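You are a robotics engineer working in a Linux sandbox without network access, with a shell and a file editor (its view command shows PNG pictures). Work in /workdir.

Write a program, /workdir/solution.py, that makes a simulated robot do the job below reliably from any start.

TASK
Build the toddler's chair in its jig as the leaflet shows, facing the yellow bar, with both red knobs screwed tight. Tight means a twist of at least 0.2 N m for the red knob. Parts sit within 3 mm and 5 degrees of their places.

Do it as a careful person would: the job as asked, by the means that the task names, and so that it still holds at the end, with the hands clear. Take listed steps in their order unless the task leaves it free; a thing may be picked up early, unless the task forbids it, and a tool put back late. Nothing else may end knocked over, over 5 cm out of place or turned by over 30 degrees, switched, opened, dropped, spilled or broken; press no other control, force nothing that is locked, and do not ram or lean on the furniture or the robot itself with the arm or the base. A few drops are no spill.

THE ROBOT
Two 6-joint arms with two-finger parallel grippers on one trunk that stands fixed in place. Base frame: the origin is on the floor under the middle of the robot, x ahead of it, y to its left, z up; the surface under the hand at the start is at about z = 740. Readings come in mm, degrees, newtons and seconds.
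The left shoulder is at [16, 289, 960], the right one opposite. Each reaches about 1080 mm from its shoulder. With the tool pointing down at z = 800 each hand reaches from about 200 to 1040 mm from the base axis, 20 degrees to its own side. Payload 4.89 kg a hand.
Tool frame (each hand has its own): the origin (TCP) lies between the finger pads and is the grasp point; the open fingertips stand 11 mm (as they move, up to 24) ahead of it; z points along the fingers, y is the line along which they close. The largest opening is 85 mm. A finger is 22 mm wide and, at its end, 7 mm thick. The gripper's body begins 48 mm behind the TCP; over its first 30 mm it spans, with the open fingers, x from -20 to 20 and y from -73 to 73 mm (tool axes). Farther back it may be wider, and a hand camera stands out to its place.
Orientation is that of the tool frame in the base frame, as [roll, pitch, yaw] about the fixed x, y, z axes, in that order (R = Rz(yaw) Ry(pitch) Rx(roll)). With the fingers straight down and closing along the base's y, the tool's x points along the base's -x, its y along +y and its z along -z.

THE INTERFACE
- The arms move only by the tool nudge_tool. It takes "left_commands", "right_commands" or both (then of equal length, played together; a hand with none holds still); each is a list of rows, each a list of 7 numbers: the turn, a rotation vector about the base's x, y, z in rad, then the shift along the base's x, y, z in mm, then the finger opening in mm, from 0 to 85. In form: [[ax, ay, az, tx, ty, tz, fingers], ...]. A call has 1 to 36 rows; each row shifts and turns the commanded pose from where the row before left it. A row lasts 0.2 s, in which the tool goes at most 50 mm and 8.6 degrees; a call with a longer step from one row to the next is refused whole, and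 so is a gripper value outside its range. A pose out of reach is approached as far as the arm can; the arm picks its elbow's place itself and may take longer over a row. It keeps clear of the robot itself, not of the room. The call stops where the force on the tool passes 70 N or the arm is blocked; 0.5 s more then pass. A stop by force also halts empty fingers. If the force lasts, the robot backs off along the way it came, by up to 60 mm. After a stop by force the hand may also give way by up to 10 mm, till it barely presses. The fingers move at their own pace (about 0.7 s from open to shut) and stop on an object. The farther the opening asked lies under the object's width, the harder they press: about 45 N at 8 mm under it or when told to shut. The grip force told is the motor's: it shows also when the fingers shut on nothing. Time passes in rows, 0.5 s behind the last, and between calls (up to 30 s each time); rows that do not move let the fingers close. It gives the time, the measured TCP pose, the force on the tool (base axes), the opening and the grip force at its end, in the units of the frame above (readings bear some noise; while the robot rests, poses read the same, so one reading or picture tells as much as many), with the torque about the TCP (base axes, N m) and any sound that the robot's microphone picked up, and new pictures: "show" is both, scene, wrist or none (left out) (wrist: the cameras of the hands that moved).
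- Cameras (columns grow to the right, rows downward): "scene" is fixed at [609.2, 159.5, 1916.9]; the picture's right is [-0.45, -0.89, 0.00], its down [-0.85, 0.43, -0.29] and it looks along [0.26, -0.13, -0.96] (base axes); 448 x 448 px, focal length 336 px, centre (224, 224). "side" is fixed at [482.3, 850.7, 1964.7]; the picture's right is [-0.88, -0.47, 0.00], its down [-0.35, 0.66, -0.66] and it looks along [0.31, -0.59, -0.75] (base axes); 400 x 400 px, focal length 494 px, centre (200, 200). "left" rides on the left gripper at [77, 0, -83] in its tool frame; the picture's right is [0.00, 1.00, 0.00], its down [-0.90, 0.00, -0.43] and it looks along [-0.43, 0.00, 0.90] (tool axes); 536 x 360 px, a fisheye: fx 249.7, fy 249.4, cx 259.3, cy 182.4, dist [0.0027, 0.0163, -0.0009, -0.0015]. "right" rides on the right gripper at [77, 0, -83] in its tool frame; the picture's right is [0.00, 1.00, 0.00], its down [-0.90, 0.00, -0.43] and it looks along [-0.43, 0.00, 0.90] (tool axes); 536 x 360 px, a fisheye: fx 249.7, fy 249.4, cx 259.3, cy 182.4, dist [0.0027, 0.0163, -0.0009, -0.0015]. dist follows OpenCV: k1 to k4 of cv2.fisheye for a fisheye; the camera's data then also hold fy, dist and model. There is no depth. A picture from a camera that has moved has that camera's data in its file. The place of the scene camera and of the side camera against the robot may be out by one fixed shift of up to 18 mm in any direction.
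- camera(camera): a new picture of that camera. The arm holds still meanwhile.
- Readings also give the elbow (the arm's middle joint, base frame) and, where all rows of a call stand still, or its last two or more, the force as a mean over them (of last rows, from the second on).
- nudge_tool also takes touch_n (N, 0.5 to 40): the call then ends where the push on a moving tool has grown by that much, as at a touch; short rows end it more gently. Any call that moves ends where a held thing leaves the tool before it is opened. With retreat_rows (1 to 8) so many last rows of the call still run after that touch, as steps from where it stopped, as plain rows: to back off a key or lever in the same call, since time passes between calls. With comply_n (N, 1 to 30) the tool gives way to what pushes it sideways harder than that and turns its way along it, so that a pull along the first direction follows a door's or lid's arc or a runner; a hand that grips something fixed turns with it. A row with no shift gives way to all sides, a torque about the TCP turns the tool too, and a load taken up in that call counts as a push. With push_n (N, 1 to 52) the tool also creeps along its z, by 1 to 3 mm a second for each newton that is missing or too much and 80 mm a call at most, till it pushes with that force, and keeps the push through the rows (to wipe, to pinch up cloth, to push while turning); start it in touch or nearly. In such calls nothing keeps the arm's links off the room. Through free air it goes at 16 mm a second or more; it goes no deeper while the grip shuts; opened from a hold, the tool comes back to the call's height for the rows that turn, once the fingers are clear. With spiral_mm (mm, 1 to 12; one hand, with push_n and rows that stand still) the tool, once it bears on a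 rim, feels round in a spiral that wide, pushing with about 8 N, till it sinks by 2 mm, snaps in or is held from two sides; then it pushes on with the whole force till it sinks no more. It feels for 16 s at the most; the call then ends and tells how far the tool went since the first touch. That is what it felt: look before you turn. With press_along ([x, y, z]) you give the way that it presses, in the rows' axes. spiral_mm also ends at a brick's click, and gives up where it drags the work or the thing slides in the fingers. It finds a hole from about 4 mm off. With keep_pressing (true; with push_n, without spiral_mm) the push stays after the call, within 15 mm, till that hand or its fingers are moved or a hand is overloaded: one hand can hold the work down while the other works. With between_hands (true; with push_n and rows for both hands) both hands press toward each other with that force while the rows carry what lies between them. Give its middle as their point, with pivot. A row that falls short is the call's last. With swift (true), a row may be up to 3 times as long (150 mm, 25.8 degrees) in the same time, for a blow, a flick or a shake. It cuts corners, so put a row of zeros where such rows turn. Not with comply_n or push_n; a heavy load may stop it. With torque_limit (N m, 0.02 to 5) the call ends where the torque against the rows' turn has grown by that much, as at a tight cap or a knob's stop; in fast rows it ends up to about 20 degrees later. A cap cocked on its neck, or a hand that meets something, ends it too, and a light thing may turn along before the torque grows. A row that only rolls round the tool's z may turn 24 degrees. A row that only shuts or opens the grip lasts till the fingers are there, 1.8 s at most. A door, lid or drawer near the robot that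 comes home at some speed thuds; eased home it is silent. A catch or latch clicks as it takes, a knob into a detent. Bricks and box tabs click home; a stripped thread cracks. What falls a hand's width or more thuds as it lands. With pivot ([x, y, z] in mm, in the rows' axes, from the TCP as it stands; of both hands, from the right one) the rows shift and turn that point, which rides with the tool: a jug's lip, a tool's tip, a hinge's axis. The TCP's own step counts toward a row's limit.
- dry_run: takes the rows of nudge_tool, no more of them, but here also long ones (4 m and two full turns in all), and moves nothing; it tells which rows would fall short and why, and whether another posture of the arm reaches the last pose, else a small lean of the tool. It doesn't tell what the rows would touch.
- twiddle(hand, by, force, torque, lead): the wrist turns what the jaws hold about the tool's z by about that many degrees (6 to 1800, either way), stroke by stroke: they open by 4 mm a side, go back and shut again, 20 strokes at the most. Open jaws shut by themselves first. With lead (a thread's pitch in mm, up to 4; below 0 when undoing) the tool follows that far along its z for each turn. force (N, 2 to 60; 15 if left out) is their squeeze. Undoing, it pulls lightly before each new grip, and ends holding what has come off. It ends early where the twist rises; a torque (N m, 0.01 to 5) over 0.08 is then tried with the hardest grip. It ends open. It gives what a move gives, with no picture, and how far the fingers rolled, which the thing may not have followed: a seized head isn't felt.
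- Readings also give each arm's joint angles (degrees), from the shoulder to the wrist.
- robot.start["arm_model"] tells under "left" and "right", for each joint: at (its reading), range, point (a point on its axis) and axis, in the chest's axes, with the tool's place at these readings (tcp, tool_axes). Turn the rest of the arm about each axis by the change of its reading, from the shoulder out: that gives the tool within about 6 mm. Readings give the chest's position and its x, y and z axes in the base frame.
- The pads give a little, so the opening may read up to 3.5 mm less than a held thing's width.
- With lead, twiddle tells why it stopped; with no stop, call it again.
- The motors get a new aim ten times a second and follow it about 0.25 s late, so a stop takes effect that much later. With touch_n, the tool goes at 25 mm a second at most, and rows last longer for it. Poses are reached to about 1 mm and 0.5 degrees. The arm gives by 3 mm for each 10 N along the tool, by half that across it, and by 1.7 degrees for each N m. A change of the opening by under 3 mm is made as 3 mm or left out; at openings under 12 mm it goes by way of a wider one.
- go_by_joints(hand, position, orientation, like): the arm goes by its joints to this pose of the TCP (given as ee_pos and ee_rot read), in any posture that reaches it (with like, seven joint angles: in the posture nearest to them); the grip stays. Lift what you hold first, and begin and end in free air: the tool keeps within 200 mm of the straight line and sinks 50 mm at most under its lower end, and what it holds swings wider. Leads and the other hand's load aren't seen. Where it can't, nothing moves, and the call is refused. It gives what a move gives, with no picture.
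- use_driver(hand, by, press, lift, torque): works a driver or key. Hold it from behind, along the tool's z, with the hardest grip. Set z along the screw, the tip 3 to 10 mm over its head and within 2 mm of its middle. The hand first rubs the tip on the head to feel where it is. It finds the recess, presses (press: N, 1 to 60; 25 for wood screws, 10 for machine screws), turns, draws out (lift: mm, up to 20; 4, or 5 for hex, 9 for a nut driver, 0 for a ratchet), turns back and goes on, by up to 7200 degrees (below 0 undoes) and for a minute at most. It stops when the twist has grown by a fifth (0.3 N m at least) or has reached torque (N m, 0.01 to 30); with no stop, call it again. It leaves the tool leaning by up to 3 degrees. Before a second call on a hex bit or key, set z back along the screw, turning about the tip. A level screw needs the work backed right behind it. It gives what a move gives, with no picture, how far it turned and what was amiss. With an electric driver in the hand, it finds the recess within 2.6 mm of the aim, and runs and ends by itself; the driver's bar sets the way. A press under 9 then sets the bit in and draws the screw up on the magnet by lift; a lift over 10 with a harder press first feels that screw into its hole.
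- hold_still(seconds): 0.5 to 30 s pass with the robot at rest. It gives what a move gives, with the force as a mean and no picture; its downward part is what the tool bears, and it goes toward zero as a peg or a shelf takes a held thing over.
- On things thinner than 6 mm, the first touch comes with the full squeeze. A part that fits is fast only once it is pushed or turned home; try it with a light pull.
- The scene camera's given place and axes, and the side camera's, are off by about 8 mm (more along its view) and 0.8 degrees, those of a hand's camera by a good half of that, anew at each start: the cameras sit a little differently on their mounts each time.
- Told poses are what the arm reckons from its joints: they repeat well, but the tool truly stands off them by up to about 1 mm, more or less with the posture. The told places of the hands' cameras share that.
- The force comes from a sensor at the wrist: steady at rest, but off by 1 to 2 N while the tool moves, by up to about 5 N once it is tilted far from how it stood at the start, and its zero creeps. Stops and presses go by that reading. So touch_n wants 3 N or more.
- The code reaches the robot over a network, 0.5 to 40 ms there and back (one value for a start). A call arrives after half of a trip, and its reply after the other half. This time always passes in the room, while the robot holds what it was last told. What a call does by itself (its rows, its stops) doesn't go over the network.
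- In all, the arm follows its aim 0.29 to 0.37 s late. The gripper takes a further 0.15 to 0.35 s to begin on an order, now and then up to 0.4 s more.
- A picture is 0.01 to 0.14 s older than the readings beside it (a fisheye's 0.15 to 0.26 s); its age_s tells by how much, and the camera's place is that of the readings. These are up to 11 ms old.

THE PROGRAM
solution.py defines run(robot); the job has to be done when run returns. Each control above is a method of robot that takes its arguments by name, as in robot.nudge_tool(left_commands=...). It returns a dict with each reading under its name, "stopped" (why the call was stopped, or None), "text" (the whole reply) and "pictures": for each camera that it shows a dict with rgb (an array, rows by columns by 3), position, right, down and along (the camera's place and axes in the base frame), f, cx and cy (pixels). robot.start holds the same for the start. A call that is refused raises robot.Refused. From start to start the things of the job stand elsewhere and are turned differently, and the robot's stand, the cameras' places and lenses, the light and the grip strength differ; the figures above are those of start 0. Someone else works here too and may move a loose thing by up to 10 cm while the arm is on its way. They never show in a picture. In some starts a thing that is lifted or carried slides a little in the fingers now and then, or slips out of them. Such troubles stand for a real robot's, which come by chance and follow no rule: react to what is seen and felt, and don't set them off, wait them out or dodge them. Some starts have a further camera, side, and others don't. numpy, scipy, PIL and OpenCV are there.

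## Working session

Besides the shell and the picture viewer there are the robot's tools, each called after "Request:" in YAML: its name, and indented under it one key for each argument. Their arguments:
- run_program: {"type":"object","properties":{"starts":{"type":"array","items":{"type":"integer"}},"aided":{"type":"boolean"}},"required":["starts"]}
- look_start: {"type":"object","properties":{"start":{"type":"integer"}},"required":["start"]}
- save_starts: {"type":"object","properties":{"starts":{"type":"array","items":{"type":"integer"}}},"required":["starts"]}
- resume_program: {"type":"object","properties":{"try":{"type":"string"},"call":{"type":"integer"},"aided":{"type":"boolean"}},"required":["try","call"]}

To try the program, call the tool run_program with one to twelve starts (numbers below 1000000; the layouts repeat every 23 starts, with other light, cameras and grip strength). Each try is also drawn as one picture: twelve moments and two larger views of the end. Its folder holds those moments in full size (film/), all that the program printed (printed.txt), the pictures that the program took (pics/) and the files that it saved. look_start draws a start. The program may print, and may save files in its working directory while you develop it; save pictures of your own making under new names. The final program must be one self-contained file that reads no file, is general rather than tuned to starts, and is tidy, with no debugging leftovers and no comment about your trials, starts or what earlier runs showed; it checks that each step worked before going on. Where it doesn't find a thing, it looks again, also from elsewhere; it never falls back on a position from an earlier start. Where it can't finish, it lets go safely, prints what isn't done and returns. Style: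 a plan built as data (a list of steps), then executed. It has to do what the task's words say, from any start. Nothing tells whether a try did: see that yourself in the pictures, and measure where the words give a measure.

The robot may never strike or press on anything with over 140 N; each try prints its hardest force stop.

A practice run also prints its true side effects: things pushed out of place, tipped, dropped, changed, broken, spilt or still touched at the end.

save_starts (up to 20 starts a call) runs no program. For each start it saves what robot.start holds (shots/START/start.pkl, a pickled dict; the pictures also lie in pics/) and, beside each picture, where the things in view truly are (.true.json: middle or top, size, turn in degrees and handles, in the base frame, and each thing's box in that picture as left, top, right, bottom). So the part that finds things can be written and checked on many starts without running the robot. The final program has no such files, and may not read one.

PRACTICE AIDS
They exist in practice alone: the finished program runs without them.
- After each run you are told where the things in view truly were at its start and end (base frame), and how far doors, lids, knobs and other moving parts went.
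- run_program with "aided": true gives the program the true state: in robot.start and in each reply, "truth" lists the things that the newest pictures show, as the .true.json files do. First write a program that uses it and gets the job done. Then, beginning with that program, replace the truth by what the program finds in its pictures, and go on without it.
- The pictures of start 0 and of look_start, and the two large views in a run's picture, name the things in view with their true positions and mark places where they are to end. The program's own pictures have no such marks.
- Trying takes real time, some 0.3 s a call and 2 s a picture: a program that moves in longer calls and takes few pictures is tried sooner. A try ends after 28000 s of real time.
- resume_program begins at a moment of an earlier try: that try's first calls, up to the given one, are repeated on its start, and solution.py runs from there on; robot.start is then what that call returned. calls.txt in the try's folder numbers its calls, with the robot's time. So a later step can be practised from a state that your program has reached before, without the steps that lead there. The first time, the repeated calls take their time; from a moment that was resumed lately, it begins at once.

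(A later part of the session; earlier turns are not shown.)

```bash
cd /workdir && sed -n 301,600p src/i_job.py
```

```text
        if transfer.source:
            cell.grip(other(hand), transfer.source.grasps.opening)
            cell.glide(other(hand), cell.aims[other(hand)] @ shift(z=-STANDOFF), 0.5)
            return self.park(other(hand))
        lifts = np.array([moved(cell.aims[hand], height * UP) for height in (3, 10, 20, 35, 50)])
        cell.glide(hand, lifts[(self.room(hand).clearances(lifts, grasps.width, part) + np.arange(5) / 9).argmax()], 0.4)

    def release(self, part):
        """Open the fingers and draw them back."""
        hand, tool, grasps = part.hand, self.cell.tool(part.hand), self.transfer.grasps
        room, rested = Room(hand, without(self.things, part)), Thing(part.kind, tool @ part.pose)
        ease, way = room.access(tool[None], grasps, rested)
        self.cell.grip(hand, grasps.opening)
        part.hand, part.pose = None, rested.pose
        self.cell.glide(hand, moved(self.cell.aims[hand], STANDOFF * (way[0] if np.isfinite(ease[0]) else -tool[:3, 2])), 0.5)

    def set_down(self, part, spot, height=0):
        """Lower a part onto a spot, or to that height over it where the fingers would touch first, and let go."""
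        hand, target = part.hand, moved(spot @ inverse(part.pose), height * UP)
        self.travel(hand, moved(target, 2 * HOVER * UP))
        self.cell.feel(hand, moved(target, -6 * UP), 3.5, step=1.5)
        self.release(part)
        part.pose = spot
        self.sight(hand, part, 100)

    def put_back(self, seat):
        """Slide the seat off the lower finger onto its stand, whichever edge it is held by."""
        hand, transfer, rest = seat.hand, self.transfer, moved(first(self.things, "stand").pose, 22 * UP)
        roll = max(ROLLS, key=lambda roll: Postures(hand, rest @ SCOOP_LIFT @ roll).spare[0])
        raised = rest @ SCOOP_LIFT @ roll @ inverse(seat.pose @ transfer.hold)
        self.travel(hand, moved(raised, 40 * UP))
        self.cell.feel(hand, raised, 5, step=2)
        self.cell.grip(hand, transfer.grasps.opening)
        seat.hand, seat.pose = None, rest @ SEAT_HOLD @ roll @ inverse(transfer.hold)
        self.cell.glide(hand, rest @ SCOOP_ENTRY @ roll, 0.2)
        self.cell.glide(hand, rest @ SCOOP_ENTRY @ roll @ shift(z=-STANDOFF), 0.5)

    def put_away(self, part):
        """Get a held part out of the hand: the seat onto its stand, any other onto the table."""
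        if part.kind == "seat":
            return self.put_back(part)
        hand, turns = part.hand, spins(part.kind)
        room, tips = Room(hand, without(self.things, part)), tips_for(Thing(part.kind, self.cell.tool(hand) @ part.pose))
        for height, tip in itertools.product((0, 7, 14, 21, 35), tips):
            for spot in itertools.islice(staging_spots(part.kind, tip, self.things), 30):
                raised = Thing(part.kind, moved(spot, height * UP))
                ease = room.access(raised.pose @ turns @ inverse(part.pose), self.transfer.grasps, raised, 2 * HOVER)[0]
                if np.isfinite(ease).any():
                    return self.set_down(part, spot @ turns[ease.argmax()], height)
        raise Mishap(f"there is no place to put the {part.kind} down")

    def clear_hands(self):
        self.cell.rest(2)
        for hand in sorted(HANDS, key=lambda hand: self.load(hand) is not None):
            part = self.load(hand)
            if part and self.cell.gap(hand) < 4:
                self.things.remove(part)
            elif part:
                self.put_away(part)
            elif self.cell.openings[hand] < self.cell.gap(hand) - 3:
                self.cell.grip(hand, min(85.0, self.cell.gap(hand) + 12))
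            self.park(hand)

    def blame(self):
        """Make the last grasp less likely to be chosen again."""
        if self.transfer:
            self.transfer.grasps.costs[self.transfer.row] += 0.4

    def stage(self, part, place, later):
        """Move a part to where it can go on to its place among the later things; False if there is no way to."""
        transfer = staging(part, self.things, later, self.goal(place), place.rise)
        if transfer:
            self.take(transfer)
            self.set_down(part, transfer.goal)
        return transfer is not None

    def lay_out(self):
        """Fetch those bars nearer that could not be taken to their places when their turn comes."""
        for part in self.loose(*BARS):
            place = self.next_place(part.kind)
            if not Transfers(part, self.later(place)).to_place(self.goal(place), place.rise):
                self.stage(part, place, self.later(place))

    def transfer_to(self, place):
        """A transfer of some part to the place, after moving it, or what is in its way, if need be."""
        goal, parts = self.goal(place), self.loose(place.kind)
        for _ in range(4):
            options = [Transfers(part, self.things) for part in parts]
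            transfer = best_of(option.to_place(goal, place.rise) for option in options)
            if transfer is None and any(self.stage(part, place, self.things) for part in parts):
                continue
            transfer = transfer or best_of(option.by_both_hands(goal, place.rise) for option in options)
            if transfer:
                return transfer
            if not any(self.free_up(option) for option in options):
                break
        raise Mishap(f"no {place.kind} can be had")

    def free_up(self, transfers):
        """Put a part down elsewhere if it can be taken at all, else move what is in its way; False if neither works."""
        if transfers.easiest():
            self.take(transfers.easiest())
            self.put_away(transfers.part)
            return True
        for blocker in blockers(transfers.part, self.things, self.loose(*without(KIT, "seat"))):
            place = self.next_place(blocker.kind)
            if self.stage(blocker, place, self.later(place)):
                return True
        return False

    # Fitting parts

    def marks(self, place):
        """The jig and the built parts that are next to a place."""
        body, home = SHAPES[place.kind].body, self.home(place)[None]
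        return [thing for thing in [first(self.things, "jig"), *self.built.values()]
                if Solids([(thing, thing.pose)]).clearances(body, home, 45)[0] < 45]

    def watch(self, part, place):
        """Bring the other hand's camera to a new place where it tells the most about the hovering part."""
        hand, watcher, marks = part.hand, other(part.hand), self.marks(place)
        room = self.room(watcher, moved(self.cell.tool(hand), -place.rise * UP))
        poses = self.lookouts(self.home(place)[:3, 3] + place.entry * UP, room)
        poses = poses[travel_costs(poses, self.cell.tool(watcher)[None])[:, 0] > 150]
        offsets = {h: Offset() for h in HANDS}
        free = {part: HOLD_SPREADS, **{offset: 2 * TOOL_SPREADS for offset in offsets.values()}}

        def edges_from(camera_hand, pose):
            tools = {hand: self.cell.tool(hand), watcher: pose}
            view = self.cell.last_views[camera_hand].imagined(tools, offsets, self.cell.arms(tools))
            return edges_of([view], marks + [part], self.things)

        own, poses = edges_from(hand, self.cell.tool(watcher)), poses[::1 + len(poses) // 70]
        for k in np.argsort([doubt(own + edges_from(watcher, pose), part, free) for pose in poses])[:12]:
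            if room.route(self.cell.tool(watcher), poses[k], 85, persist=False):
                return self.travel(watcher, poses[k], 85)
        raise Mishap("there is no place to watch from")

    def gauge(self, part, marks):
        """Find how a held part sits in the fingers; returns its pose against the marks."""
        views, before = self.cell.look(*HANDS), part.pose
        free = {offset: TOOL_SPREADS for offset in views[0].offsets.values()}
        free.update({camera: 0.5 * TOOL_SPREADS for camera in self.cell.cameras.values()})
        fit(views, marks, free, self.things, (5, 3))
        spread, slides = HOLD_SPREADS, SLIDES
        if part.kind == "knob":
            spread, slides = spread * (1, 1, 1, 0, 0, 0), slides[slides[:, 4] == 0]
        if relocate(views, part, self.things, spread, slides) < 0.35:
            part.pose = before
            raise Mishap(f"the {part.kind} is not seen in the fingers")
        fit(views, marks + [part], {**free, part: spread}, self.things, (3, 2))
        return views[0].pose_of(part)

    def align(self, part, place, goal, height):
        """Bring the part straight over its goal, to that height; returns the pose of the tool that puts it there."""
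        for _ in range(4):
            pose = self.gauge(part, self.marks(place))
            if SYMMETRY[part.kind] > 4:
                goal = goal @ turn("z", heading(inverse(goal) @ pose))
            target, above = goal @ inverse(pose) @ self.cell.tool(part.hand), (pose - goal)[2, 3]
            distance, angle = misplacement(part.kind, pose, moved(goal, above * UP))
            self.cell.glide(part.hand, moved(target, height * UP), 0.4)
            if distance < 2 and angle < 1.5 and abs(above - height) < 5:
                return target
        raise Mishap(f"the {part.kind} does not stay over its place")

    def height_over(self, hand, target):
        return (self.cell.tool(hand) - target)[2, 3]

    def insert(self, part, place, target):
        """Lower the part, stirring it a little where it has to find its way in; True if it went all the way."""
        hand, entry = part.hand, place.rise - HOVER
        if self.height_over(hand, target) > entry + 7:
            self.cell.glide(hand, moved(target, (entry + 5) * UP))
        for force in (5, 6, 8):
            self.cell.feel(hand, moved(target, (0 if place.drop else -1.5) * UP), force, 2.0 if entry > 50 else 1.0)
            height = self.height_over(hand, target)
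            if height < 3:
                return self.is_at(self.gauge(part, self.marks(place)), self.goal(place), part.kind)
            stir = SPIRAL * (*place.stir, 0) @ self.home(place)[:3, :3].T
            self.cell.play(hand, [moved(target, (height - 1.5) * UP + aside) for aside in stir])
            if force > 5 and self.height_over(hand, target) > height - 0.8:
                break
        return False

    def put_in(self, part, place, goal):
        """Get the hovering part into its place: where it sticks, first set it straight there, then begin anew."""
        for _ in range(2):
            self.watch(part, place)
            target = self.align(part, place, goal, place.rise)
            for _ in range(2):
                if self.insert(part, place, target):
                    return
                target = self.align(part, place, goal, self.height_over(part.hand, target) + 2)
            self.cell.glide(part.hand, moved(target, place.rise * UP), 0.3)
        raise Mishap(f"the {part.kind} does not go in")

    @staticmethod
    def is_at(pose, goal, kind):
        distance, angle = misplacement(kind, pose, goal)
        return abs(pose[2, 3] - goal[2, 3]) < 3 and distance < 5 and angle < 2.5 + 2 * (kind in ("knob", "post"))

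    def build(self, place):
        if place in self.built:
            return
        transfer = self.transfer_to(place)
        hand, part, goal = transfer.hand, transfer.part, transfer.goal
        self.take(transfer)
        self.travel(hand, moved(goal @ inverse(part.pose), place.rise * UP))
        self.put_in(part, place, goal)
        self.release(part)
        home = part.pose = moved(goal, -place.drop * UP)
        views, marks = self.cell.look(*HANDS), self.marks(place)
        free = {offset: TOOL_SPREADS for offset in views[0].offsets.values()}
        fit(views, marks, free, self.things, (4, 2.5))
        share, _ = support(fit(views, marks + [part], {**free, part: spreads(0.7, 0.7, 4, 1, 1, 1)}, self.things), part)
        if share < CONFIRMED or not self.is_at(part.pose, home, part.kind):
            raise Mishap(f"the {part.kind} is not home")
        part.pose, self.built[place] = home, part

    # Screwing

    def stroke(self, knob, seated):
        """A hand, its tool poses in the knob's frame along a long clockwise stroke, and its ways in at these."""
        grasps, best = grasps_of("knob")[0], (0.0,)
        for hand in HANDS:
            room = Room(hand, without(self.things, knob))
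            ease, ways = room.access(moved(knob.pose, (seated - knob.pose)[:3, 3]) @ grasps.poses,
                                     grasps, Thing("knob", seated), THREAD_LENGTH)
            for row, start, count in itertools.product(range(len(ease)), range(24), range(4, 10)):
                run = (start - np.arange(count)) % 24
                score = count + 2 * ease[row, run].min() - 2 * grasps.costs[row]
                if score > best[0]:
                    best = (score, hand, grasps.poses[row, run], ways[row, run])
        if len(best) == 1:
            raise Mishap("the knob is out of reach")
        return best[1:]

    def tighten(self, place):
        """Turn a knob stroke by stroke, in small steps near the end of its thread, till it is tight."""
        if place in self.tight:
            return
        knob, cell, opening = self.built[place], self.cell, grasps_of("knob")[0].opening
        seated = moved(self.home(place), -THREAD_LENGTH * UP)
        hand, stations, ways = self.stroke(knob, seated)
        self.park(other(hand))
        self.travel(hand, moved(knob.pose @ stations[-1], STANDOFF * ways[-1]), opening)
        view, = cell.look(hand)
        fit([view], self.marks(place), {view.offsets[hand]: TOOL_SPREADS}, self.things, (5, 3))
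        knob.pose = moved(knob.pose, (apply(view.tools[hand] @ inverse(view.tool(hand)), self.home(place)[:3, 3])
                                      - knob.pose[:3, 3]) * (1, 1, 0))
        cell.glide(hand, moved(knob.pose @ stations[-1], 40 * ways[-1]))
        self.advance(hand, knob.pose @ stations[-1], ways[-1])

        def swing(poses, lead=0.0):
            """Go through the poses, sinking with the thread; returns the twist on the tool at the last."""
            path = []
            for pose in poses:
                knob.pose[2, 3] = max(knob.pose[2, 3] - lead * 15 / 360, seated[2, 3])
                path += list(between(path[-1] if path else cell.aims[hand], knob.pose @ pose, (0.5, 1)))
            cell.play(hand, path + path[-1:])
            return cell.torque_about(hand, knob.pose[:3, 3])

        idle = [swing([station]) for station in stations[::-1]][::-1]
        for _ in range(4000 // (15 * (len(stations) - 1))):
            cell.grip(hand, 10)
            if cell.gap(hand) < 23:
                cell.grip(hand, opening)
                raise Mishap("the fingers missed the knob")
            pace = len(stations) - 1 if (knob.pose - seated)[2, 3] > 1.3 else 1
            for k in range(pace, len(stations), pace):
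                held = swing(stations[k + 1 - pace:k + 1], THREAD_LEAD)
                if held - idle[k] > TIGHT:
                    break
            cell.grip(hand, opening)
            cell.settle(hand)
            idle[k] = cell.torque_about(hand, knob.pose[:3, 3])
            if pace == 1 and held - idle[k] > TIGHT:
                self.tight.add(place)
                return cell.glide(hand, moved(cell.tool(hand), STANDOFF * ways[k]), 0.5)
            swing(stations[k - 1::-1])
        raise Mishap("the knob does not get tight")
```

```bash
cd /workdir && cat src/c_vision.py
```

```text
# ---------------------------------------------------------------------------
# Vision: the edges of the shapes are fitted to the colour edges of pictures
# ---------------------------------------------------------------------------

# Ranges of log red/green, log blue/green and log green, counted from the colour of the table.
LOOKS = {WOOD: ((0.72, 1.3), (-0.95, -0.03), (-1.0, 9)), TABLE: ((-9, 0.28), (-0.2, 0.08), (-2.3, 0.7)),
         GREY: ((0.33, 0.7), (0.07, 0.3), (-1.4, 0.4)), WHITE: ((0.55, 0.95), (-0.05, 0.25), (0.0, 9)),
         YELLOW: ((0.6, 1.3), (-9, -0.95), (-0.7, 9)), RED: ((1.45, 9), (-0.6, 0.3), (-3, 1))}
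LOOK_SLACK = (0.1, 0.06, 0.4)


class Offset:
    """A small unknown pose: of a tool against its told pose, or of a camera against its told place."""

    def __init__(self):
        self.pose = np.eye(4)


class Camera(Offset):
    table_colour = None


class View:
    """One picture of a hand's camera, with the told tool poses, their offsets and the robot's shape at that moment."""

    def __init__(self, picture, hand, camera, tools, offsets, robot):
        self.picture, self.hand, self.camera = picture, hand, camera
        self.tools, self.offsets, self.robot = tools, offsets, robot
        axes = np.array([picture["right"], picture["down"], picture["along"]], float).T
        self.mount = inverse(tools[hand]) @ frame(picture["position"], Rotation.from_matrix(axes).as_matrix())
        self.light = cv2.GaussianBlur((np.asarray(picture["rgb"], np.float32) / 255) ** 2.2, (0, 0), 0.6)
        red, green, blue = np.log(self.light + 0.004).transpose(2, 0, 1)
        self.colour = np.dstack([red - green, blue - green, green])

    def likeness(self):
        """How much each pixel looks like each material."""
        colour = self.colour - self.camera.table_colour
        burnt = self.light[..., 1] > 0.97
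        colour[burnt, 1] = np.minimum(colour[burnt, 1], -0.04)
        likeness = np.ones(colour.shape[:2] + (UNKNOWN + 1,), np.float32)
        for material, ranges in LOOKS.items():
            low, high = np.array(ranges, np.float32).T
            beyond = np.maximum(np.maximum(low - colour, colour - high), 0) / np.float32(LOOK_SLACK)
            likeness[..., material] = np.exp(-dot(beyond, beyond))
        return likeness

    def imagined(self, tools, offsets, robot):
        """The same camera with the arms elsewhere, to foresee what it would show."""
        view = copy.copy(self)
        view.tools, view.offsets, view.robot = tools, offsets, robot
        return view

    def tool(self, hand):
        return np.eye(4) if hand is None else self.tools[hand] @ self.offsets[hand].pose

    def eye(self):
        return self.tool(self.hand) @ self.mount @ self.camera.pose

    def pose_of(self, thing):
        return self.tool(thing.hand) @ thing.pose

    def bend(self, angle):
        return angle * np.polyval([*self.picture["dist"][::-1], 1.0], np.minimum(angle, 1.5) ** 2)

    def project(self, points):
        p, local = self.picture, apply(inverse(self.eye()), points)
        radius = np.hypot(local[..., 0], local[..., 1]) + 1e-9
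        scale = self.bend(np.arctan2(radius, local[..., 2])) / radius
        return local[..., :2] * scale[..., None] * (p["f"], p["fy"]) + (p["cx"], p["cy"])

    def rays(self, pixels):
        p, angles = self.picture, np.linspace(0, 1.5, 150)
        flat = (pixels - (p["cx"], p["cy"])) / (p["f"], p["fy"])
        angle = np.interp(np.linalg.norm(flat, axis=-1), self.bend(angles), angles)[..., None]
        return np.concatenate([np.sin(angle) * unit(flat), np.cos(angle)], -1) @ self.eye()[:3, :3].T

    def covers(self, pixels, margin=4):
        (height, width), x, y = self.light.shape[:2], pixels[..., 0], pixels[..., 1]
        in_circle = np.hypot(x - self.picture["cx"], y - self.picture["cy"]) < 1.04 * self.picture["f"] - margin
        return in_circle & (x >= margin) & (y >= margin) & (x < width - 1 - margin) & (y < height - 1 - margin)

    def looks_like(self, pixels, material):
        height, width = self.light.shape[:2]
        x, y = np.clip(pixels[..., 0] + 0.5, 0, width - 1), np.clip(pixels[..., 1] + 0.5, 0, height - 1)
        return self.likeness[y.astype(int), x.astype(int), material]


def sample(image, pixels):
    """The image at a two-dimensional array of pixels."""
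    return cv2.remap(image, np.asarray(pixels, np.float32), None, cv2.INTER_LINEAR, borderMode=cv2.BORDER_REPLICATE)


class Expected:
    """What a view should show, given the things that are known."""

    def __init__(self, view, things):
        self.things = list(things) + view.robot
        posed = [(thing, view.pose_of(thing)) for thing in self.things]
        self.solids, self.holes = Solids(posed), Solids(posed, holes=True)
        self.eye = view.eye()[:3, 3]

    def along(self, rays):
        """Distance, index of the thing, material and shade that each ray meets."""
        distance, index, facing = self.solids.cast(self.eye, rays)
        owner = np.where(index < 0, -1, self.solids.owner[index])
        material = np.where(index < 0, UNKNOWN, self.solids.material[index])
        points = self.eye + rays * (np.minimum(distance, 1e5)[:, None] + 0.05)
        for thing in np.intersect1d(owner, self.holes.owner):
            which = np.flatnonzero(owner == thing)
            material[which[self.holes.distances(points[which], self.holes.owner == thing).min(0) < 0]] = HOLE
        return distance, owner, material, np.select([material == HOLE, material == RED], [-2.0, 0.0], facing)


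class Evidence:
    """Where the views show some materials that the known things do not account for, and where they show none."""

    def __init__(self, views, things, materials, step=3):
        self.step, self.maps = step, []
        plain = without(LOOKS, *materials)
        for view in views:
            height, width = view.light.shape[:2]
            pixels = np.stack(np.meshgrid(np.arange(0, width, step), np.arange(0, height, step)), -1)
            rays = view.rays(pixels).reshape(-1, 3)
            depth, _, known, _ = (a.reshape(pixels.shape[:2]) for a in Expected(view, things).along(rays))
            depth = np.float32(np.where(np.isin(known, plain) & view.covers(pixels), depth, 0))
            looks = np.max([view.looks_like(pixels, material) for material in materials], 0)
            self.maps.append((view, rays, cv2.erode(depth, np.ones((3, 3))), looks * (1 - view.looks_like(pixels, known))))

    def at(self, points):
        """For a two-dimensional array of points: the weight of the views that speak for each, and of all that see it."""
        ayes, votes = np.zeros((2, *points.shape[:2]), np.float32)
        for view, _, depth, looks in self.maps:
            pixels, away = view.project(points) / self.step, np.linalg.norm(points - view.eye()[:3, 3], axis=2)
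            weight = (sample(depth, pixels) > 0.96 * away) * np.minimum(400 / away, 2) ** 2
            ayes += weight * sample(looks, pixels)
            votes += weight
        return ayes, votes

    def gain(self, thing):
        """By how many pixels the views are better explained with the thing, and how many it covers."""
        covered = []
        for view, rays, depth, looks in self.maps:
            distance = Solids([(thing, view.pose_of(thing))]).cast(view.eye()[:3, 3], rays)[0]
            covered += list(looks.ravel()[distance < depth.ravel()])
        return (2 * sum(covered) - len(covered)) * self.step ** 2, len(covered) * self.step ** 2


class Edges:
    """Samples of those edges of a thing that a view should show clearly, and where the picture has them."""

    def __init__(self, view, thing, expected):
        self.view, self.thing = view, thing
        pose, eye, focal = view.pose_of(thing), expected.eye, view.picture["f"]
        spacing = 4 * max(np.linalg.norm(apply(pose, thing.shape.body.middle) - eye), 110) / focal
        local, tangents = thing.shape.edge_samples(apply(inverse(pose), eye), min(spacing, 8.0))
        keep = view.covers(view.project(apply(pose, local)))
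        local, tangents = local[keep], tangents[keep] @ pose[:3, :3].T
        points = apply(pose, local)
        distance, rays = np.linalg.norm(points - eye, axis=1), unit(points - eye)
        across = unit(np.cross(rays, tangents))
        probes = unit(rays + np.array([-1.2, 1.2, -3.2, 3.2])[:, None, None] / focal * across).reshape(-1, 3)
        far, owner, material, shade = (a.reshape(4, -1) for a in expected.along(probes))
        own, slack = owner[:2] == expected.things.index(thing), 5 + 5 * distance / focal
        on_hole = (material[:2] == HOLE).any(0)
        by_shade = (material[0] == material[1]) | on_hole
        keep = (far[:2] > distance - slack).all(0) & (own & (far[:2] < distance + slack)).any(0)
        keep &= ((material[:2] == material[2:]) & (np.abs(shade[:2] - shade[2:]) < 0.5)).all(0)
        keep &= (material != ROBOT).all(0) & (own.all(0) | ~on_hole)
        keep &= ~by_shade | (np.abs(shade[1] - shade[0]) > 0.5)
        self.local, self.materials, self.on_hole = local[keep], material[:2, keep], on_hole[keep]
        self.brighter = np.where(by_shade, np.sign(shade[1] - shade[0]), 0)[keep]
        self.at_end = np.abs(tangents[keep] @ pose[:3, :3] @ thing.shape.axis) < 0.5
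        self.is_crease = (own.all(0) & (material[0] == material[1]))[keep]
        self.found = view.project(points[keep])
        self.weight = np.where(by_shade | (material[:2] == UNKNOWN).any(0), 0.06, 0.3)[keep]
        way = unit(view.project(points[keep] + 0.1 * tangents[keep]) - self.found)
        self.normal = np.c_[-way[:, 1], way[:, 0]]
        self.normal *= np.sign(dot(view.project(points[keep] + 0.1 * across[keep]) - self.found, self.normal))[:, None]

    def points(self):
        return apply(self.view.pose_of(self.thing), self.local)

    def merit(self, pixels):
        """How much the picture looks like each sample's edge at these pixels (places by samples)."""
        before, behind = pixels - 2.3 * self.normal, pixels + 2.3 * self.normal
        change = np.sqrt(sample(self.view.light, behind)) - np.sqrt(sample(self.view.light, before))
        contrast = np.where(self.brighter == 0, np.linalg.norm(change, axis=-1), 0.58 * self.brighter * change.sum(-1))
        merit = np.sqrt(np.clip(contrast / 0.25, 0, 1))
        for side, material in zip((-self.normal, self.normal), self.materials):
            merit *= 0.12 + 0.88 * np.maximum(*(self.view.looks_like(pixels + k * side, material) for k in (2.3, 3.7)))
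        return merit

    def match(self, reach):
        """Find the picture's edge within reach pixels of each sample."""
        pixels = self.view.project(self.points())
        offsets = np.arange(-reach - 1.5, reach + 1.51, 0.5)
        lines = pixels + offsets[:, None, None] * self.normal
        profile = sum(sample(self.view.light, lines + k * self.normal[:, ::-1] * (1, -1)) for k in (-1, 0, 1))
        rise, offsets = np.linalg.norm(profile[4:] - profile[:-4], axis=2), offsets[3:-3]
        before, here, behind = rise[:-2], rise[1:-1], rise[2:]
        merit = np.where((here >= before) & (here > behind), self.merit(lines[3:-3]), 0)
        best = (merit * np.exp(-0.5 * (offsets[:, None] / reach) ** 2)).argmax(0), np.arange(len(pixels))
        summit = np.clip((before - behind) / np.minimum(before - 2 * here + behind, -1e-6), -1, 1)[best]
        self.found = pixels + (offsets[best[0]] + 0.25 * summit)[:, None] * self.normal
        self.weight = np.clip((merit[best] - 0.2) / 0.5, 0, 1) * np.where(self.is_crease, 0.5, 1.0)

    def misses(self):
        return dot(self.view.project(self.points()) - self.found, self.normal)

    def confirmed(self):
        return (np.abs(self.misses()) < 1.3) & (self.weight > 0.05)

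    def movers(self):
        """What moves these samples in the picture: (owner, its pivot in the base frame, sign)."""
        view, thing = self.view, self.thing
        movers = [(thing, view.tool(thing.hand) @ pivot_of(thing), 1), (view.camera, view.tool(view.hand) @ view.mount, -1),
                  (view.offsets[view.hand], view.tools[view.hand], -1)]
        return movers + ([(view.offsets[thing.hand], view.tools[thing.hand], 1)] if thing.hand else [])


def edges_of(views, chosen, things):
    expected = [Expected(view, things) for view in views]
    edges = [Edges(view, thing, scene) for view, scene in zip(views, expected) for thing in chosen]
    return [e for e in edges if len(e.local)]


def support(edges, thing):
    """The share of a thing's edge samples that the pictures confirm, and their number."""
    confirmed = np.concatenate([e.confirmed() for e in edges if e.thing is thing] + [[]])
    return confirmed.sum() / (len(confirmed) + 3), len(confirmed)


def merit_of(edges, thing, evidence):
    """How well a fitted thing is borne out: by all its edges, by those across its length and by the colour inside."""
    share, (gain, area) = support(edges, thing)[0], evidence.gain(thing)
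    ends = np.concatenate([e.confirmed()[e.at_end] for e in edges if e.thing is thing] + [[]])
    return 0.5 * share + 0.2 * ends.sum() / (len(ends) + 8) + 0.3 * gain / (area + 100)


def pivot_of(owner):
    """A loose thing turns about its middle and the base's axes, all else about the frame that carries it."""
    is_loose = isinstance(owner, Thing) and owner.hand is None
    return frame(apply(owner.pose, owner.shape.body.middle)) if is_loose else np.eye(4)


def spreads(x=0.0, y=0.0, z=0.0, roll=0.0, pitch=0.0, yaw=0.0):
    """How far a pose may be off along and about its pivot's axes; zero holds it fixed."""
    return np.array([x, y, z, *np.radians([roll, pitch, yaw])])


def slopes(points, directions, movers, free):
    """How far the points move along the directions for each spread of the free poses."""
    jacobian = np.zeros((len(points), len(free), 6))
    for owner, pivot, sign in movers:
        if owner in free:
            own = sign * directions @ pivot[:3, :3]
            jacobian[:, list(free).index(owner)] += np.c_[own, np.cross(apply(inverse(pivot), points), own)] * free[owner]
    return jacobian.reshape(len(points), -1)


def equations(edges, free, tolerance):
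    """The normal equations for the free poses; misses over tolerance pixels count little."""
    system, pull = np.eye(6 * len(free)), np.zeros(6 * len(free))
    for e in edges:
        points = e.points()
        nudged = e.view.project(points + 0.02 * np.vstack([np.zeros(3), np.eye(3)])[:, None])
        jacobian = slopes(points, dot(nudged[1:] - nudged[0], e.normal).T / 0.02, e.movers(), free)
        miss = dot(nudged[0] - e.found, e.normal)
        weight = e.weight / (1 + (miss / tolerance) ** 2) ** 2
        system += jacobian.T @ (weight[:, None] * jacobian)
        pull -= jacobian.T @ (weight * miss)
    return system, pull


def fit(views, chosen, free, things, reaches=(7, 4, 2.5)):
    """Move the poses in free (owner: spreads) till the chosen things match the views; returns their edges."""
    spent, edges = np.zeros(6 * len(free)), []
    for reach in reaches:
        edges = edges_of(views, chosen, things)
        for e in edges:
            e.match(reach)
        for scale in (0.6, 0.35, 0.2):
            system, pull = equations(edges, free, max(0.9, scale * reach))
            steps = np.linalg.solve(system, pull - spent)
            spent += steps
            for owner, step in zip(free, steps.reshape(-1, 6)):
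                pivot = pivot_of(owner)
                owner.pose = pivot @ twist(step * free[owner]) @ inverse(pivot) @ owner.pose
    return edges


def doubt(edges, part, free):
    """How far off a fit to these edges would still leave the held part, in mm."""
    view = edges[0].view
    points = np.repeat(apply(view.pose_of(part), part.shape.body.centres), 3, 0)
    movers = [(part, view.tool(part.hand), 1), (view.offsets[part.hand], view.tools[part.hand], 1)]
    jacobian = slopes(points, np.resize(np.diag([1, 1, 0.2]), points.shape), movers, free)
    return math.sqrt(3 * np.mean(dot(jacobian @ np.linalg.inv(equations(edges, free, 1.0)[0]), jacobian)))


def placed(poses, points):
    return points @ poses[:, :3, :3].transpose(0, 2, 1) + poses[:, None, :3, 3]


def stepped(thing, steps):
    """The poses of a thing after steps (shift and rotation vector about its pivot)."""
    pivot = pivot_of(thing)
    return pivot @ twist(steps) @ inverse(pivot) @ thing.pose


def sweep(views, thing, things, evidence, steps):
    """The poses after those steps that suit the edges best and that cover the evidence best."""
    poses = stepped(thing, steps)
    held = views[0].tool(thing.hand) @ poses
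    merits = np.zeros(len(steps))
    for e in edges_of(views, [thing], things):
        pixels = e.view.project(placed(held, e.local))
        merits += (e.merit(pixels) * e.view.covers(pixels)).sum(1)
    ayes, votes = evidence.at(placed(held, thing.shape.core))
    return poses[merits.argmax()], poses[(2 * ayes - votes).sum(1).argmax()]


def relocate(views, thing, things, spread, steps):
    """Fit a thing from its pose, or from a better one that lies some steps or some way along its length off.

    Returns the share of its edges that the views confirm.
    """
    evidence = Evidence(views, without(things, thing), materials_of(thing.kind), 2)

    def attempt(pose, handicap):
        thing.pose = pose
        edges = fit(views, [thing], {thing: spread}, things)
        return merit_of(edges, thing, evidence) - handicap, support(edges, thing)[0], thing.pose

    swept = sweep(views, thing, things, evidence, steps)
    best = max(attempt(thing.pose, 0), *(attempt(pose, 0.02) for pose in swept), key=lambda result: result[0])
    can_slide = thing.hand or abs(thing.pose[2, :3] @ thing.shape.axis) < 0.5
    count = 0 if not can_slide else 12 if thing.kind in BARS else 2 if thing.kind in PEGS else 0
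    along = [attempt(best[2] @ frame(7.5 * k * thing.shape.axis), 0.05) for k in range(-count, count + 1) if k]
    _, share, thing.pose = max([best, *along], key=lambda result: result[0])
    return share


def grid(extent, step):
    """All steps within extent (spreads) at the given spacing."""
    axes = [np.linspace(-e, e, 1 + 2 * round(e / s)) if e else [0.0] for e, s in zip(extent, step)]
    return np.array(list(itertools.product(*axes)))
```

```bash
cd /workdir && cat t/d1.py; cat probe2.py | head -80; cat hooks.py inject.py; cat dr.sh lg.sh; cat lib.py | head -120
```

```text
from lib import *
import re
D=[r for s in (100,101,102) for r in pickle.load(open(f'runs/024_start{s}/dry.pkl','rb'))[3:]]
C=collections.Counter(); bad=[]; good=[]
for h,P,t in D:
    m=re.search(r'\(row (\d+): ([^;]*)',t); C[m.group(2) if m else t[:40]]+=1
    k=int(m.group(1)) if m else 37
    good+=[(h,p) for p in P[:max(k-1,0)]]
    if m and 'body' in m.group(2): bad.append((h,P[k]))
print(C)
def feats(L):
    out=[]
    for h in HANDS:
        P=np.array([p for hh,p in L if hh==h]); A=Postures(h,P); s=np.array([1,1 if h=='left' else -1,1])
        out.append((h,P,A))
    return out
pickle.dump((good,bad),open('v/body.pkl','wb'))
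for h,P,A in feats(bad):
    s=np.array([1,1 if h=='left' else -1,1])
    for i in range(min(len(P),22)):
        fe,bend,wr=A.links[2][1][i],A.links[3][1][i],A.links[4][1][i]
        loc=lambda q:apply(inverse(P[i]),q).round()
        print(h[0],(P[i,:3,3]*s).round(),'wrist',(wr*s).round(),'fe',(fe*s).round(),'fe in tool',loc(fe),'elb',loc(A.links[2][0][i]))


import pickle, time
def run(robot):
    job = Job(robot); cell = job.cell
    for hand in HANDS: job.park(hand)
    rng = np.random.default_rng(int(robot.start["left_ee_pos"][0] * 10)); out = []; t0 = time.time()
    def rp(p): return frame(p[:3], Rotation.from_euler("xyz", p[3:], degrees=True).as_matrix())
    def test(hand, nodes):
        poses = [cell.tool(hand)]
        for node in nodes: poses += list(between(poses[-1], node, np.linspace(0, 1, 1 + 36 // len(nodes))[1:]))
        if Postures(hand, poses).spare.min() < 0 and len(nodes) == 1: return
        rows = [[*rotation_between(a, b).tolist(), *(b - a)[:3, 3].tolist(), 85.0] for a, b in zip(poses, poses[1:])]
        text = robot.dry_run(**{hand + "_commands": rows})["text"]
        out.append((hand, np.array(poses), text)); return text
    for hand, a, b, dev, rv in (("right", (649.8, -35.7, 999.9, -156.8, 40.3, -134.7), (747, -34.5, 931.5, -166.2, 57.8, 154.9), (-35.2, .5, 24.5), (-3.79, 6.47, 23.03)),
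                                ("right", (683.1, -51.1, 1149.7, -174.7, 65.7, 155.9), (683.1, -51., 1149.6, -174.6, 65.7, 155.9), (-133.1, .4, 32.6), (-67.94, 56.34, 38.95)),
                                ("left", (489.9, 480.3, 1120.1, -179.8, 9.9, 179.9), (470.1, -38.1, 814.6, 170.5, -58.4, 35.3), (1.1, 29, 17.2), (-5.05, -.84, 7.13))):
        goal = frame(np.subtract(b[:3], dev), Rotation.from_rotvec(-np.radians(rv)).as_matrix() @ rp(b)[:3, :3])
        print(test(hand, [rp(a), goal])[-200:], Postures(hand, line(rp(a), goal, 20, 10)).spare.round())
    while len(out) < 500 and time.time() - t0 < 400:
        hand = HANDS[rng.integers(2)]; side = 1 if hand == "left" else -1
        p = rng.uniform((380, -300, 780), (850, 600, 1200)) * (1, side, 1)
        test(hand, [tool_pose(p, rng.uniform(-130, 130), rng.uniform(0, 115), rng.uniform(-180, 180))])
    pickle.dump(out, open("dry.pkl", "wb")); print(len(out))


# ---- development hooks ----
import pickle, time, traceback
_LOG = open("log.txt", "w"); _N = [0]; _T0 = time.time()
np.set_printoptions(suppress=True, linewidth=200, precision=2)
def say(*a):
    _LOG.write(" ".join(str(x) for x in a) + "\n"); _LOG.flush()
def pstr(P): return "%s rpy%s" % (P[:3, 3].round(1), Rotation.from_matrix(P[:3, :3]).as_euler("xyz", degrees=True).round(1))
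def _wrap(cls, name, after=None, before=None):
    f = getattr(cls, name)
    def g(self, *a, **k):
        if before: before(self, *a, **k)
        r = f(self, *a, **k)
        if after: after(self, r, *a, **k)
        return r
    setattr(cls, name, g)
def _play(self, r, hand, poses, **k):
    L = self.reply; _N[0] += -(-len(poses) // 36)
    say("    #%d %.0fs" % (_N[0], L["time"]), hand[0], len(poses), k or "", pstr(self.tool(hand)), "dev", (self.tool(hand) - poses[-1])[:3, 3].round(1), np.degrees(rotation_between(poses[-1], self.tool(hand))).round(2), "F", L[hand + "_contact_force"], "T", L[hand + "_ft_torque"], "g", L[hand + "_finger_gap"], (r or "")[:90], L.get("heard", ""))
_wrap(Cell, "play", _play)
_JOB = []
def _look(self, views, *hands):
    _N[0] += len(hands); job = _JOB[0]; _TRUTH.append(self.reply.get("truth", []))
    state = dict(things=[(t.kind, t.pose.copy(), t.hand, None if t.kind in SHAPES else [(s.pose, s.half, s.material) for s in t.shape.solids]) for t in job.things],
                 built={PLACES.index(p): job.things.index(t) for p, t in job.built.items()},
                 cams={h: (c.pose, c.table_colour) for h, c in self.cameras.items()},
                 reply={k: v for k, v in self.reply.items() if k not in ("pictures", "text")},
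                 pictures={v.hand: v.picture for v in views})
    pickle.dump(state, open("look%04d.pkl" % _N[0], "wb"))
    say("    look%04d" % _N[0], hands)
_wrap(Cell, "look", _look)
_wrap(Job, "__init__", lambda self, r, robot: _JOB.append(self))
_support = support
_LAST = []
def support(edges, thing):
    r = _support(edges, thing); _LAST[:] = (_LAST + ["%.2f/%d" % r])[-2:]; return r
_wrap(Job, "gauge", lambda self, r, part, marks: say("  gauge", part.kind, "%.2f" % _SHARE[0], "vs home", pstr(inverse(self.home(min((p for p in PLACES if p.kind == part.kind), key=lambda p: gap_between(self.home(p), r)[0]))) @ r), "hold", pstr(part.pose)))
_relocate = relocate; _SHARE = [0]
def relocate(views, thing, *a):
    before = thing.pose; _SHARE[0] = _relocate(views, thing, *a)
    if not thing.hand: say("  sight", thing.kind, "%.2f" % _SHARE[0], (thing.pose - before)[:3, 3].round(1), _truth(thing))
    return _SHARE[0]
_NAMES = {'turned chair leg':'leg','bored side stretcher':'side','notched cross stretcher':'cross','bored chair seat':'seat','square back post':'post','round back spindle':'spindle','thick top rail':'rail','red knob':'knob'}
_TRUTH = []
def _truth(part):
    middle = pivot_of(part)[:3, 3]
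    seen = [t for truth in _TRUTH[:-14:-1] for t in truth if _NAMES.get(t["name"]) == part.kind]
    if not seen: return "no truth"
    t = min(seen, key=lambda t: np.linalg.norm(t["centre"] - middle) // 15)
    return "true %s tilt %d err %s lean %d" % (t["centre"], t["tilt"], (middle - t["centre"]).round(0), lean(part.pose))
_wrap(Job, "inspect", lambda self, r, part: say("  INSPECTED", part.kind, part in self.things, pstr(part.pose), _truth(part)))
_wrap(Job, "put_away", None, lambda self, part: say("  put_away", part.kind))
_wrap(Job, "confirm", lambda self, r, views, thing, sp, least: say("  confirm", thing.kind, r, _LAST[-1], pstr(thing.pose)))
_wrap(Job, "search", lambda self, r, kind, views, known: say("  search", kind, r and pstr(r.pose), r and _truth(r)))
_find = find
def find(kind, poses, *a):
    r = _find(kind, poses, *a); say("  find", kind, len(poses), "%.2f" % r[1], r[0] and pstr(r[0].pose)); return r
_wrap(Cell, "rest", lambda self, r, s: _N.__setitem__(0, _N[0] + 1))
_route = Room.route
def route(self, start, goal, opening, load=None, persist=True):
    t = time.process_time(); r = _route(self, start, goal, opening, load, persist); t = time.process_time() - t
    if t > 3 or (r is None and persist): say("  route %.0fs" % t, r and len(r), pstr(start), pstr(goal))
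    return r
Room.route = route
_wrap(Job, "take", None, lambda self, t: say("  take", t.part.kind, t.hand, t.grasps.style, "HANDOVER" * bool(t.source), "score %.1f" % t.score, pstr(t.part.pose), "way", t.way, "goal", t.goal is not None and pstr(t.goal)))
_wrap(Job, "insert", lambda self, r, *a: say("  insert", r))
_is_at = Job.is_at
def _at(pose, goal, kind):
    r = _is_at(pose, goal, kind)
    if gap_between(pose, goal)[0] < 30: say("  is_at", r, _LAST[-1], pstr(inverse(goal) @ pose)); return r
Job.is_at = staticmethod(_at)
_wrap(Job, "watch", lambda self, r, *a: say("  watching"))
def _step(step):
    def action(job, *a):
        if not (a and a[0] in (job.tight if "tighten" in step.name else job.built)): say("STEP", step.name, "call", _N[0], "real %.0f cpu %.0f" % (time.time() - _T0, time.process_time()), "cams", [pstr(c.pose) for c in job.cell.cameras.values()])
        try: return step.action(job, *a)
        except Mishap as m: say("MISHAP", m); raise
        except Exception: say("CRASH", traceback.format_exc()); raise
    return Step(step.name, action, step.arguments)
PLAN[:] = [_step(s) for s in PLAN]


# ---- drop injection ----
_ODDS = dict(leg=0.12, side=0.25, cross=0.35, seat=0.0, spindle=0.2, post=0.25, rail=0.35, knob=0.4)
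_DUE, _RNG, _DROPS = [None], [], [0]
def _arm(self, r, t):
    if not _RNG: _RNG.append(np.random.default_rng(int(np.asarray(self.cell.robot.start["pictures"]["left"]["rgb"], np.int64).sum())))
    _DUE[0] = None
    if _RNG[0].random() < _ODDS[t.part.kind] * (0.3 if self.surveys > 1 and _DROPS[-1] == t.part.kind else 1) and _DROPS[0] < 4 and t.goal is not None and not t.source and t.goal[2, 3] < 1e9:
        _DUE[0] = _RNG[0].uniform(0.2, 9)
_wrap(Job, "take", _arm)
_wrap(Job, "release", None, lambda self, part: _DUE.__setitem__(0, None))
_plain_play = Cell.play
def _dropping(self, hand, poses, **options):
    load = _JOB[0].load(hand)
    if load and _DUE[0] is not None and not options:
        row = int(_DUE[0] / 0.2)
        _DUE[0] -= 0.2 * len(poses) + 0.5
        if _DUE[0] < 0.5:
            _DUE[0] = None; _DROPS[0] += 1; _DROPS.append(load.kind)
            row = min(max(row, 0), len(poses) - 1); chunk = list(poses[:row + 4]) + [poses[min(row + 3, len(poses) - 1)]] * 3
            wide = self.gap(hand) + 12
            rows = [[*rotation_between(a, b).tolist(), *(b - a)[:3, 3].tolist(), float(wide if k >= row else 0)] for k, (a, b) in enumerate(zip([self.aims[hand], *chunk], chunk))]
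            for k in range(0, len(rows), 36):
                self.reply = self.robot.nudge_tool(**{hand + "_commands": rows[k:k + 36]}); _N[0] += 1
            self.aims[hand] = self.tool(hand)
            say("DROP", load.kind, "from", pstr(self.tool(hand) @ load.pose), "jig", first(_JOB[0].things, "jig").pose[:2, 3].round())
            self.rest(1)
            _plain_play(self, hand, [self.aims[hand]])
            raise Mishap("the part slipped out of the fingers")
    return _plain_play(self, hand, poses, **options)
Cell.play = _dropping
#!/bin/bash
for d in runs/$1_start${2:-*}; do echo "== $d" | cut -c12-; grep -E "^DROP|INSPECTED|^MISHAP|HANDOVER|skewed" $d/log.txt | grep -v "the part slipped" | sed -E 's/\.[0-9]*//g; s/ +/ /g; s/\[ /[/g; s/ \]/]/g; s/ rpy\[[^]]*\]//g; s/INSPECTED (\w+) (\w+) \[[^]]*\]/I \1 \2/; s/ score.*//; s/jig \[[0-9]+/jy[/; s/MISHAP/M/;s/ True//' | uniq | head -${N:-14} | tr '\n' ';'; echo; done
#!/bin/bash
# lg.sh run_dir pattern before after
grep -n -m${5:-1} -B$3 -A$4 -- "$2" runs/$1/log.txt | sed -E "s/cams.*//; s/offs.*//; s/ +/ /g; s/\[ /[/g; s/ \]/]/g; s/^[0-9]+[-:] ?//; s/\{'touch_n': ([0-9.]+)\}/t\1/; s/; the comm.*//" | cut -c1-${W:-165}
import glob,pickle,time
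for _f in sorted(glob.glob('/workdir/src/[a-y]_*.py')): exec(compile(open(_f).read(),_f,'exec'))
from PIL import Image, ImageDraw
from dev import tile
import scn
def true_scene(s,tr=None): return scn.true_scene(globals(),s,tr)
def mkview(pic,cam,state,cams,offsets=None):
    tools={h:frame(state[h+'_ee_pos'],Rotation.from_euler('xyz',state[h+'_ee_rot'],degrees=True).as_matrix()) for h in HANDS}
    robot=[Thing('robot',np.eye(4),gripper_shape(round(max(0,state[h+'_finger_gap']))),h) for h in HANDS]+[Thing('robot',np.eye(4),Postures(h,tools[h]).shape()) for h in HANDS]
    return View(pic,cam,cams[cam],tools,offsets or {h:Offset() for h in HANDS},robot)
def loadview(path,cams):
    r=pickle.load(open(path,'rb')); cam=list(r['pictures'])[0]
    return mkview(r['pictures'][cam],cam,r['state'],cams)
def survey(s,run='017'):
    cams={h:Camera() for h in HANDS}
    views=[mkview(*list(r['pictures'].items())[0][::-1],r['state'],cams) for r in pickle.load(open(f'runs/{run}_start{s}/survey.pkl','rb'))]
    return cams,views
def T(kind,x,y,z,yaw=0): return Thing(kind,shift(x,y,z)@turn('z',yaw))
def pstr(P): return '%s rpy%s'%(P[:3,3].round(2),Rotation.from_matrix(P[:3,:3]).as_euler('xyz',degrees=True).round(2))
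def overlay(view,edges,sc=2,crop=None,label=''):
    im=Image.fromarray(np.asarray(view.picture['rgb'])); im=im.resize((int(im.width*sc),int(im.height*sc)),Image.BICUBIC); d=ImageDraw.Draw(im)
    for e in edges:
        if e.view is not view or not len(e.local): continue
        px=(view.project(e.points())+0.5)*sc; m=e.misses()
        for p,mi,w in zip(px,m,e.weight):
            c=(0,0,255) if w<0.05 else (0,255,0) if abs(mi)<0.6 else (255,140,0) if abs(mi)<1.3 else (255,0,0)
            d.rectangle([p[0]-1,p[1]-1,p[0],p[1]],fill=c)
    if crop: im=im.crop([c*sc for c in crop])
    im=im.rotate(180)
    ImageDraw.Draw(im).text((4,4),label,fill=(255,0,255))
    return im
np.set_printoptions(suppress=True,linewidth=170,precision=2)
class _Rob:
    class Refused(Exception): pass
def loadjob(path):
    st=pickle.load(open(path,'rb')); r=_Rob(); r.start=st['reply']; job=Job(r)
    job.things=[Thing(k,p,None if sol is None else Shape([Solid(a,b,c,False,False) for a,b,c in sol]),h) for k,p,h,sol in st['things']]
    job.built={PLACES[i]:job.things[j] for i,j in st['built'].items()}
    for h,(p,c) in st['cams'].items(): job.cell.cameras[h].pose=p; job.cell.cameras[h].table_colour=c
    r.camera=lambda camera:{'pictures':st['pictures']}
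    views=job.cell.look(*st['pictures'])
    return job,views
def loadsurvey(run,last):
    """job and the (up to) ten survey views that end with look number last"""
    fs=sorted(f for f in glob.glob(f'runs/{run}/look*.pkl') if int(f[-8:-4])<=last)[-10:]
    job,_=loadjob(fs[-1]); views=[]
    for f in fs:
        st=pickle.load(open(f,'rb')); job.cell.reply=st['reply']; job.cell.robot.camera=lambda camera:{'pictures':st['pictures']}
        views+=job.cell.look(*st['pictures'])
    return job,views
def crop_about(view,thing,r=90):
    c=view.project(apply(view.pose_of(thing),thing.shape.body.middle)); c=np.clip(c,(r,r),(536-r,360-r)); return [int(c[0]-r),int(c[1]-r),int(c[0]+r),int(c[1]+r)]
def show(views,thing,things,cols=5):
    E=edges_of(views,[thing],things if thing in things else things+[thing])
    for e in E: e.match(2.5)
    tile([overlay(v,E,1.7,crop_about(v,thing)) for v in views],cols)
```

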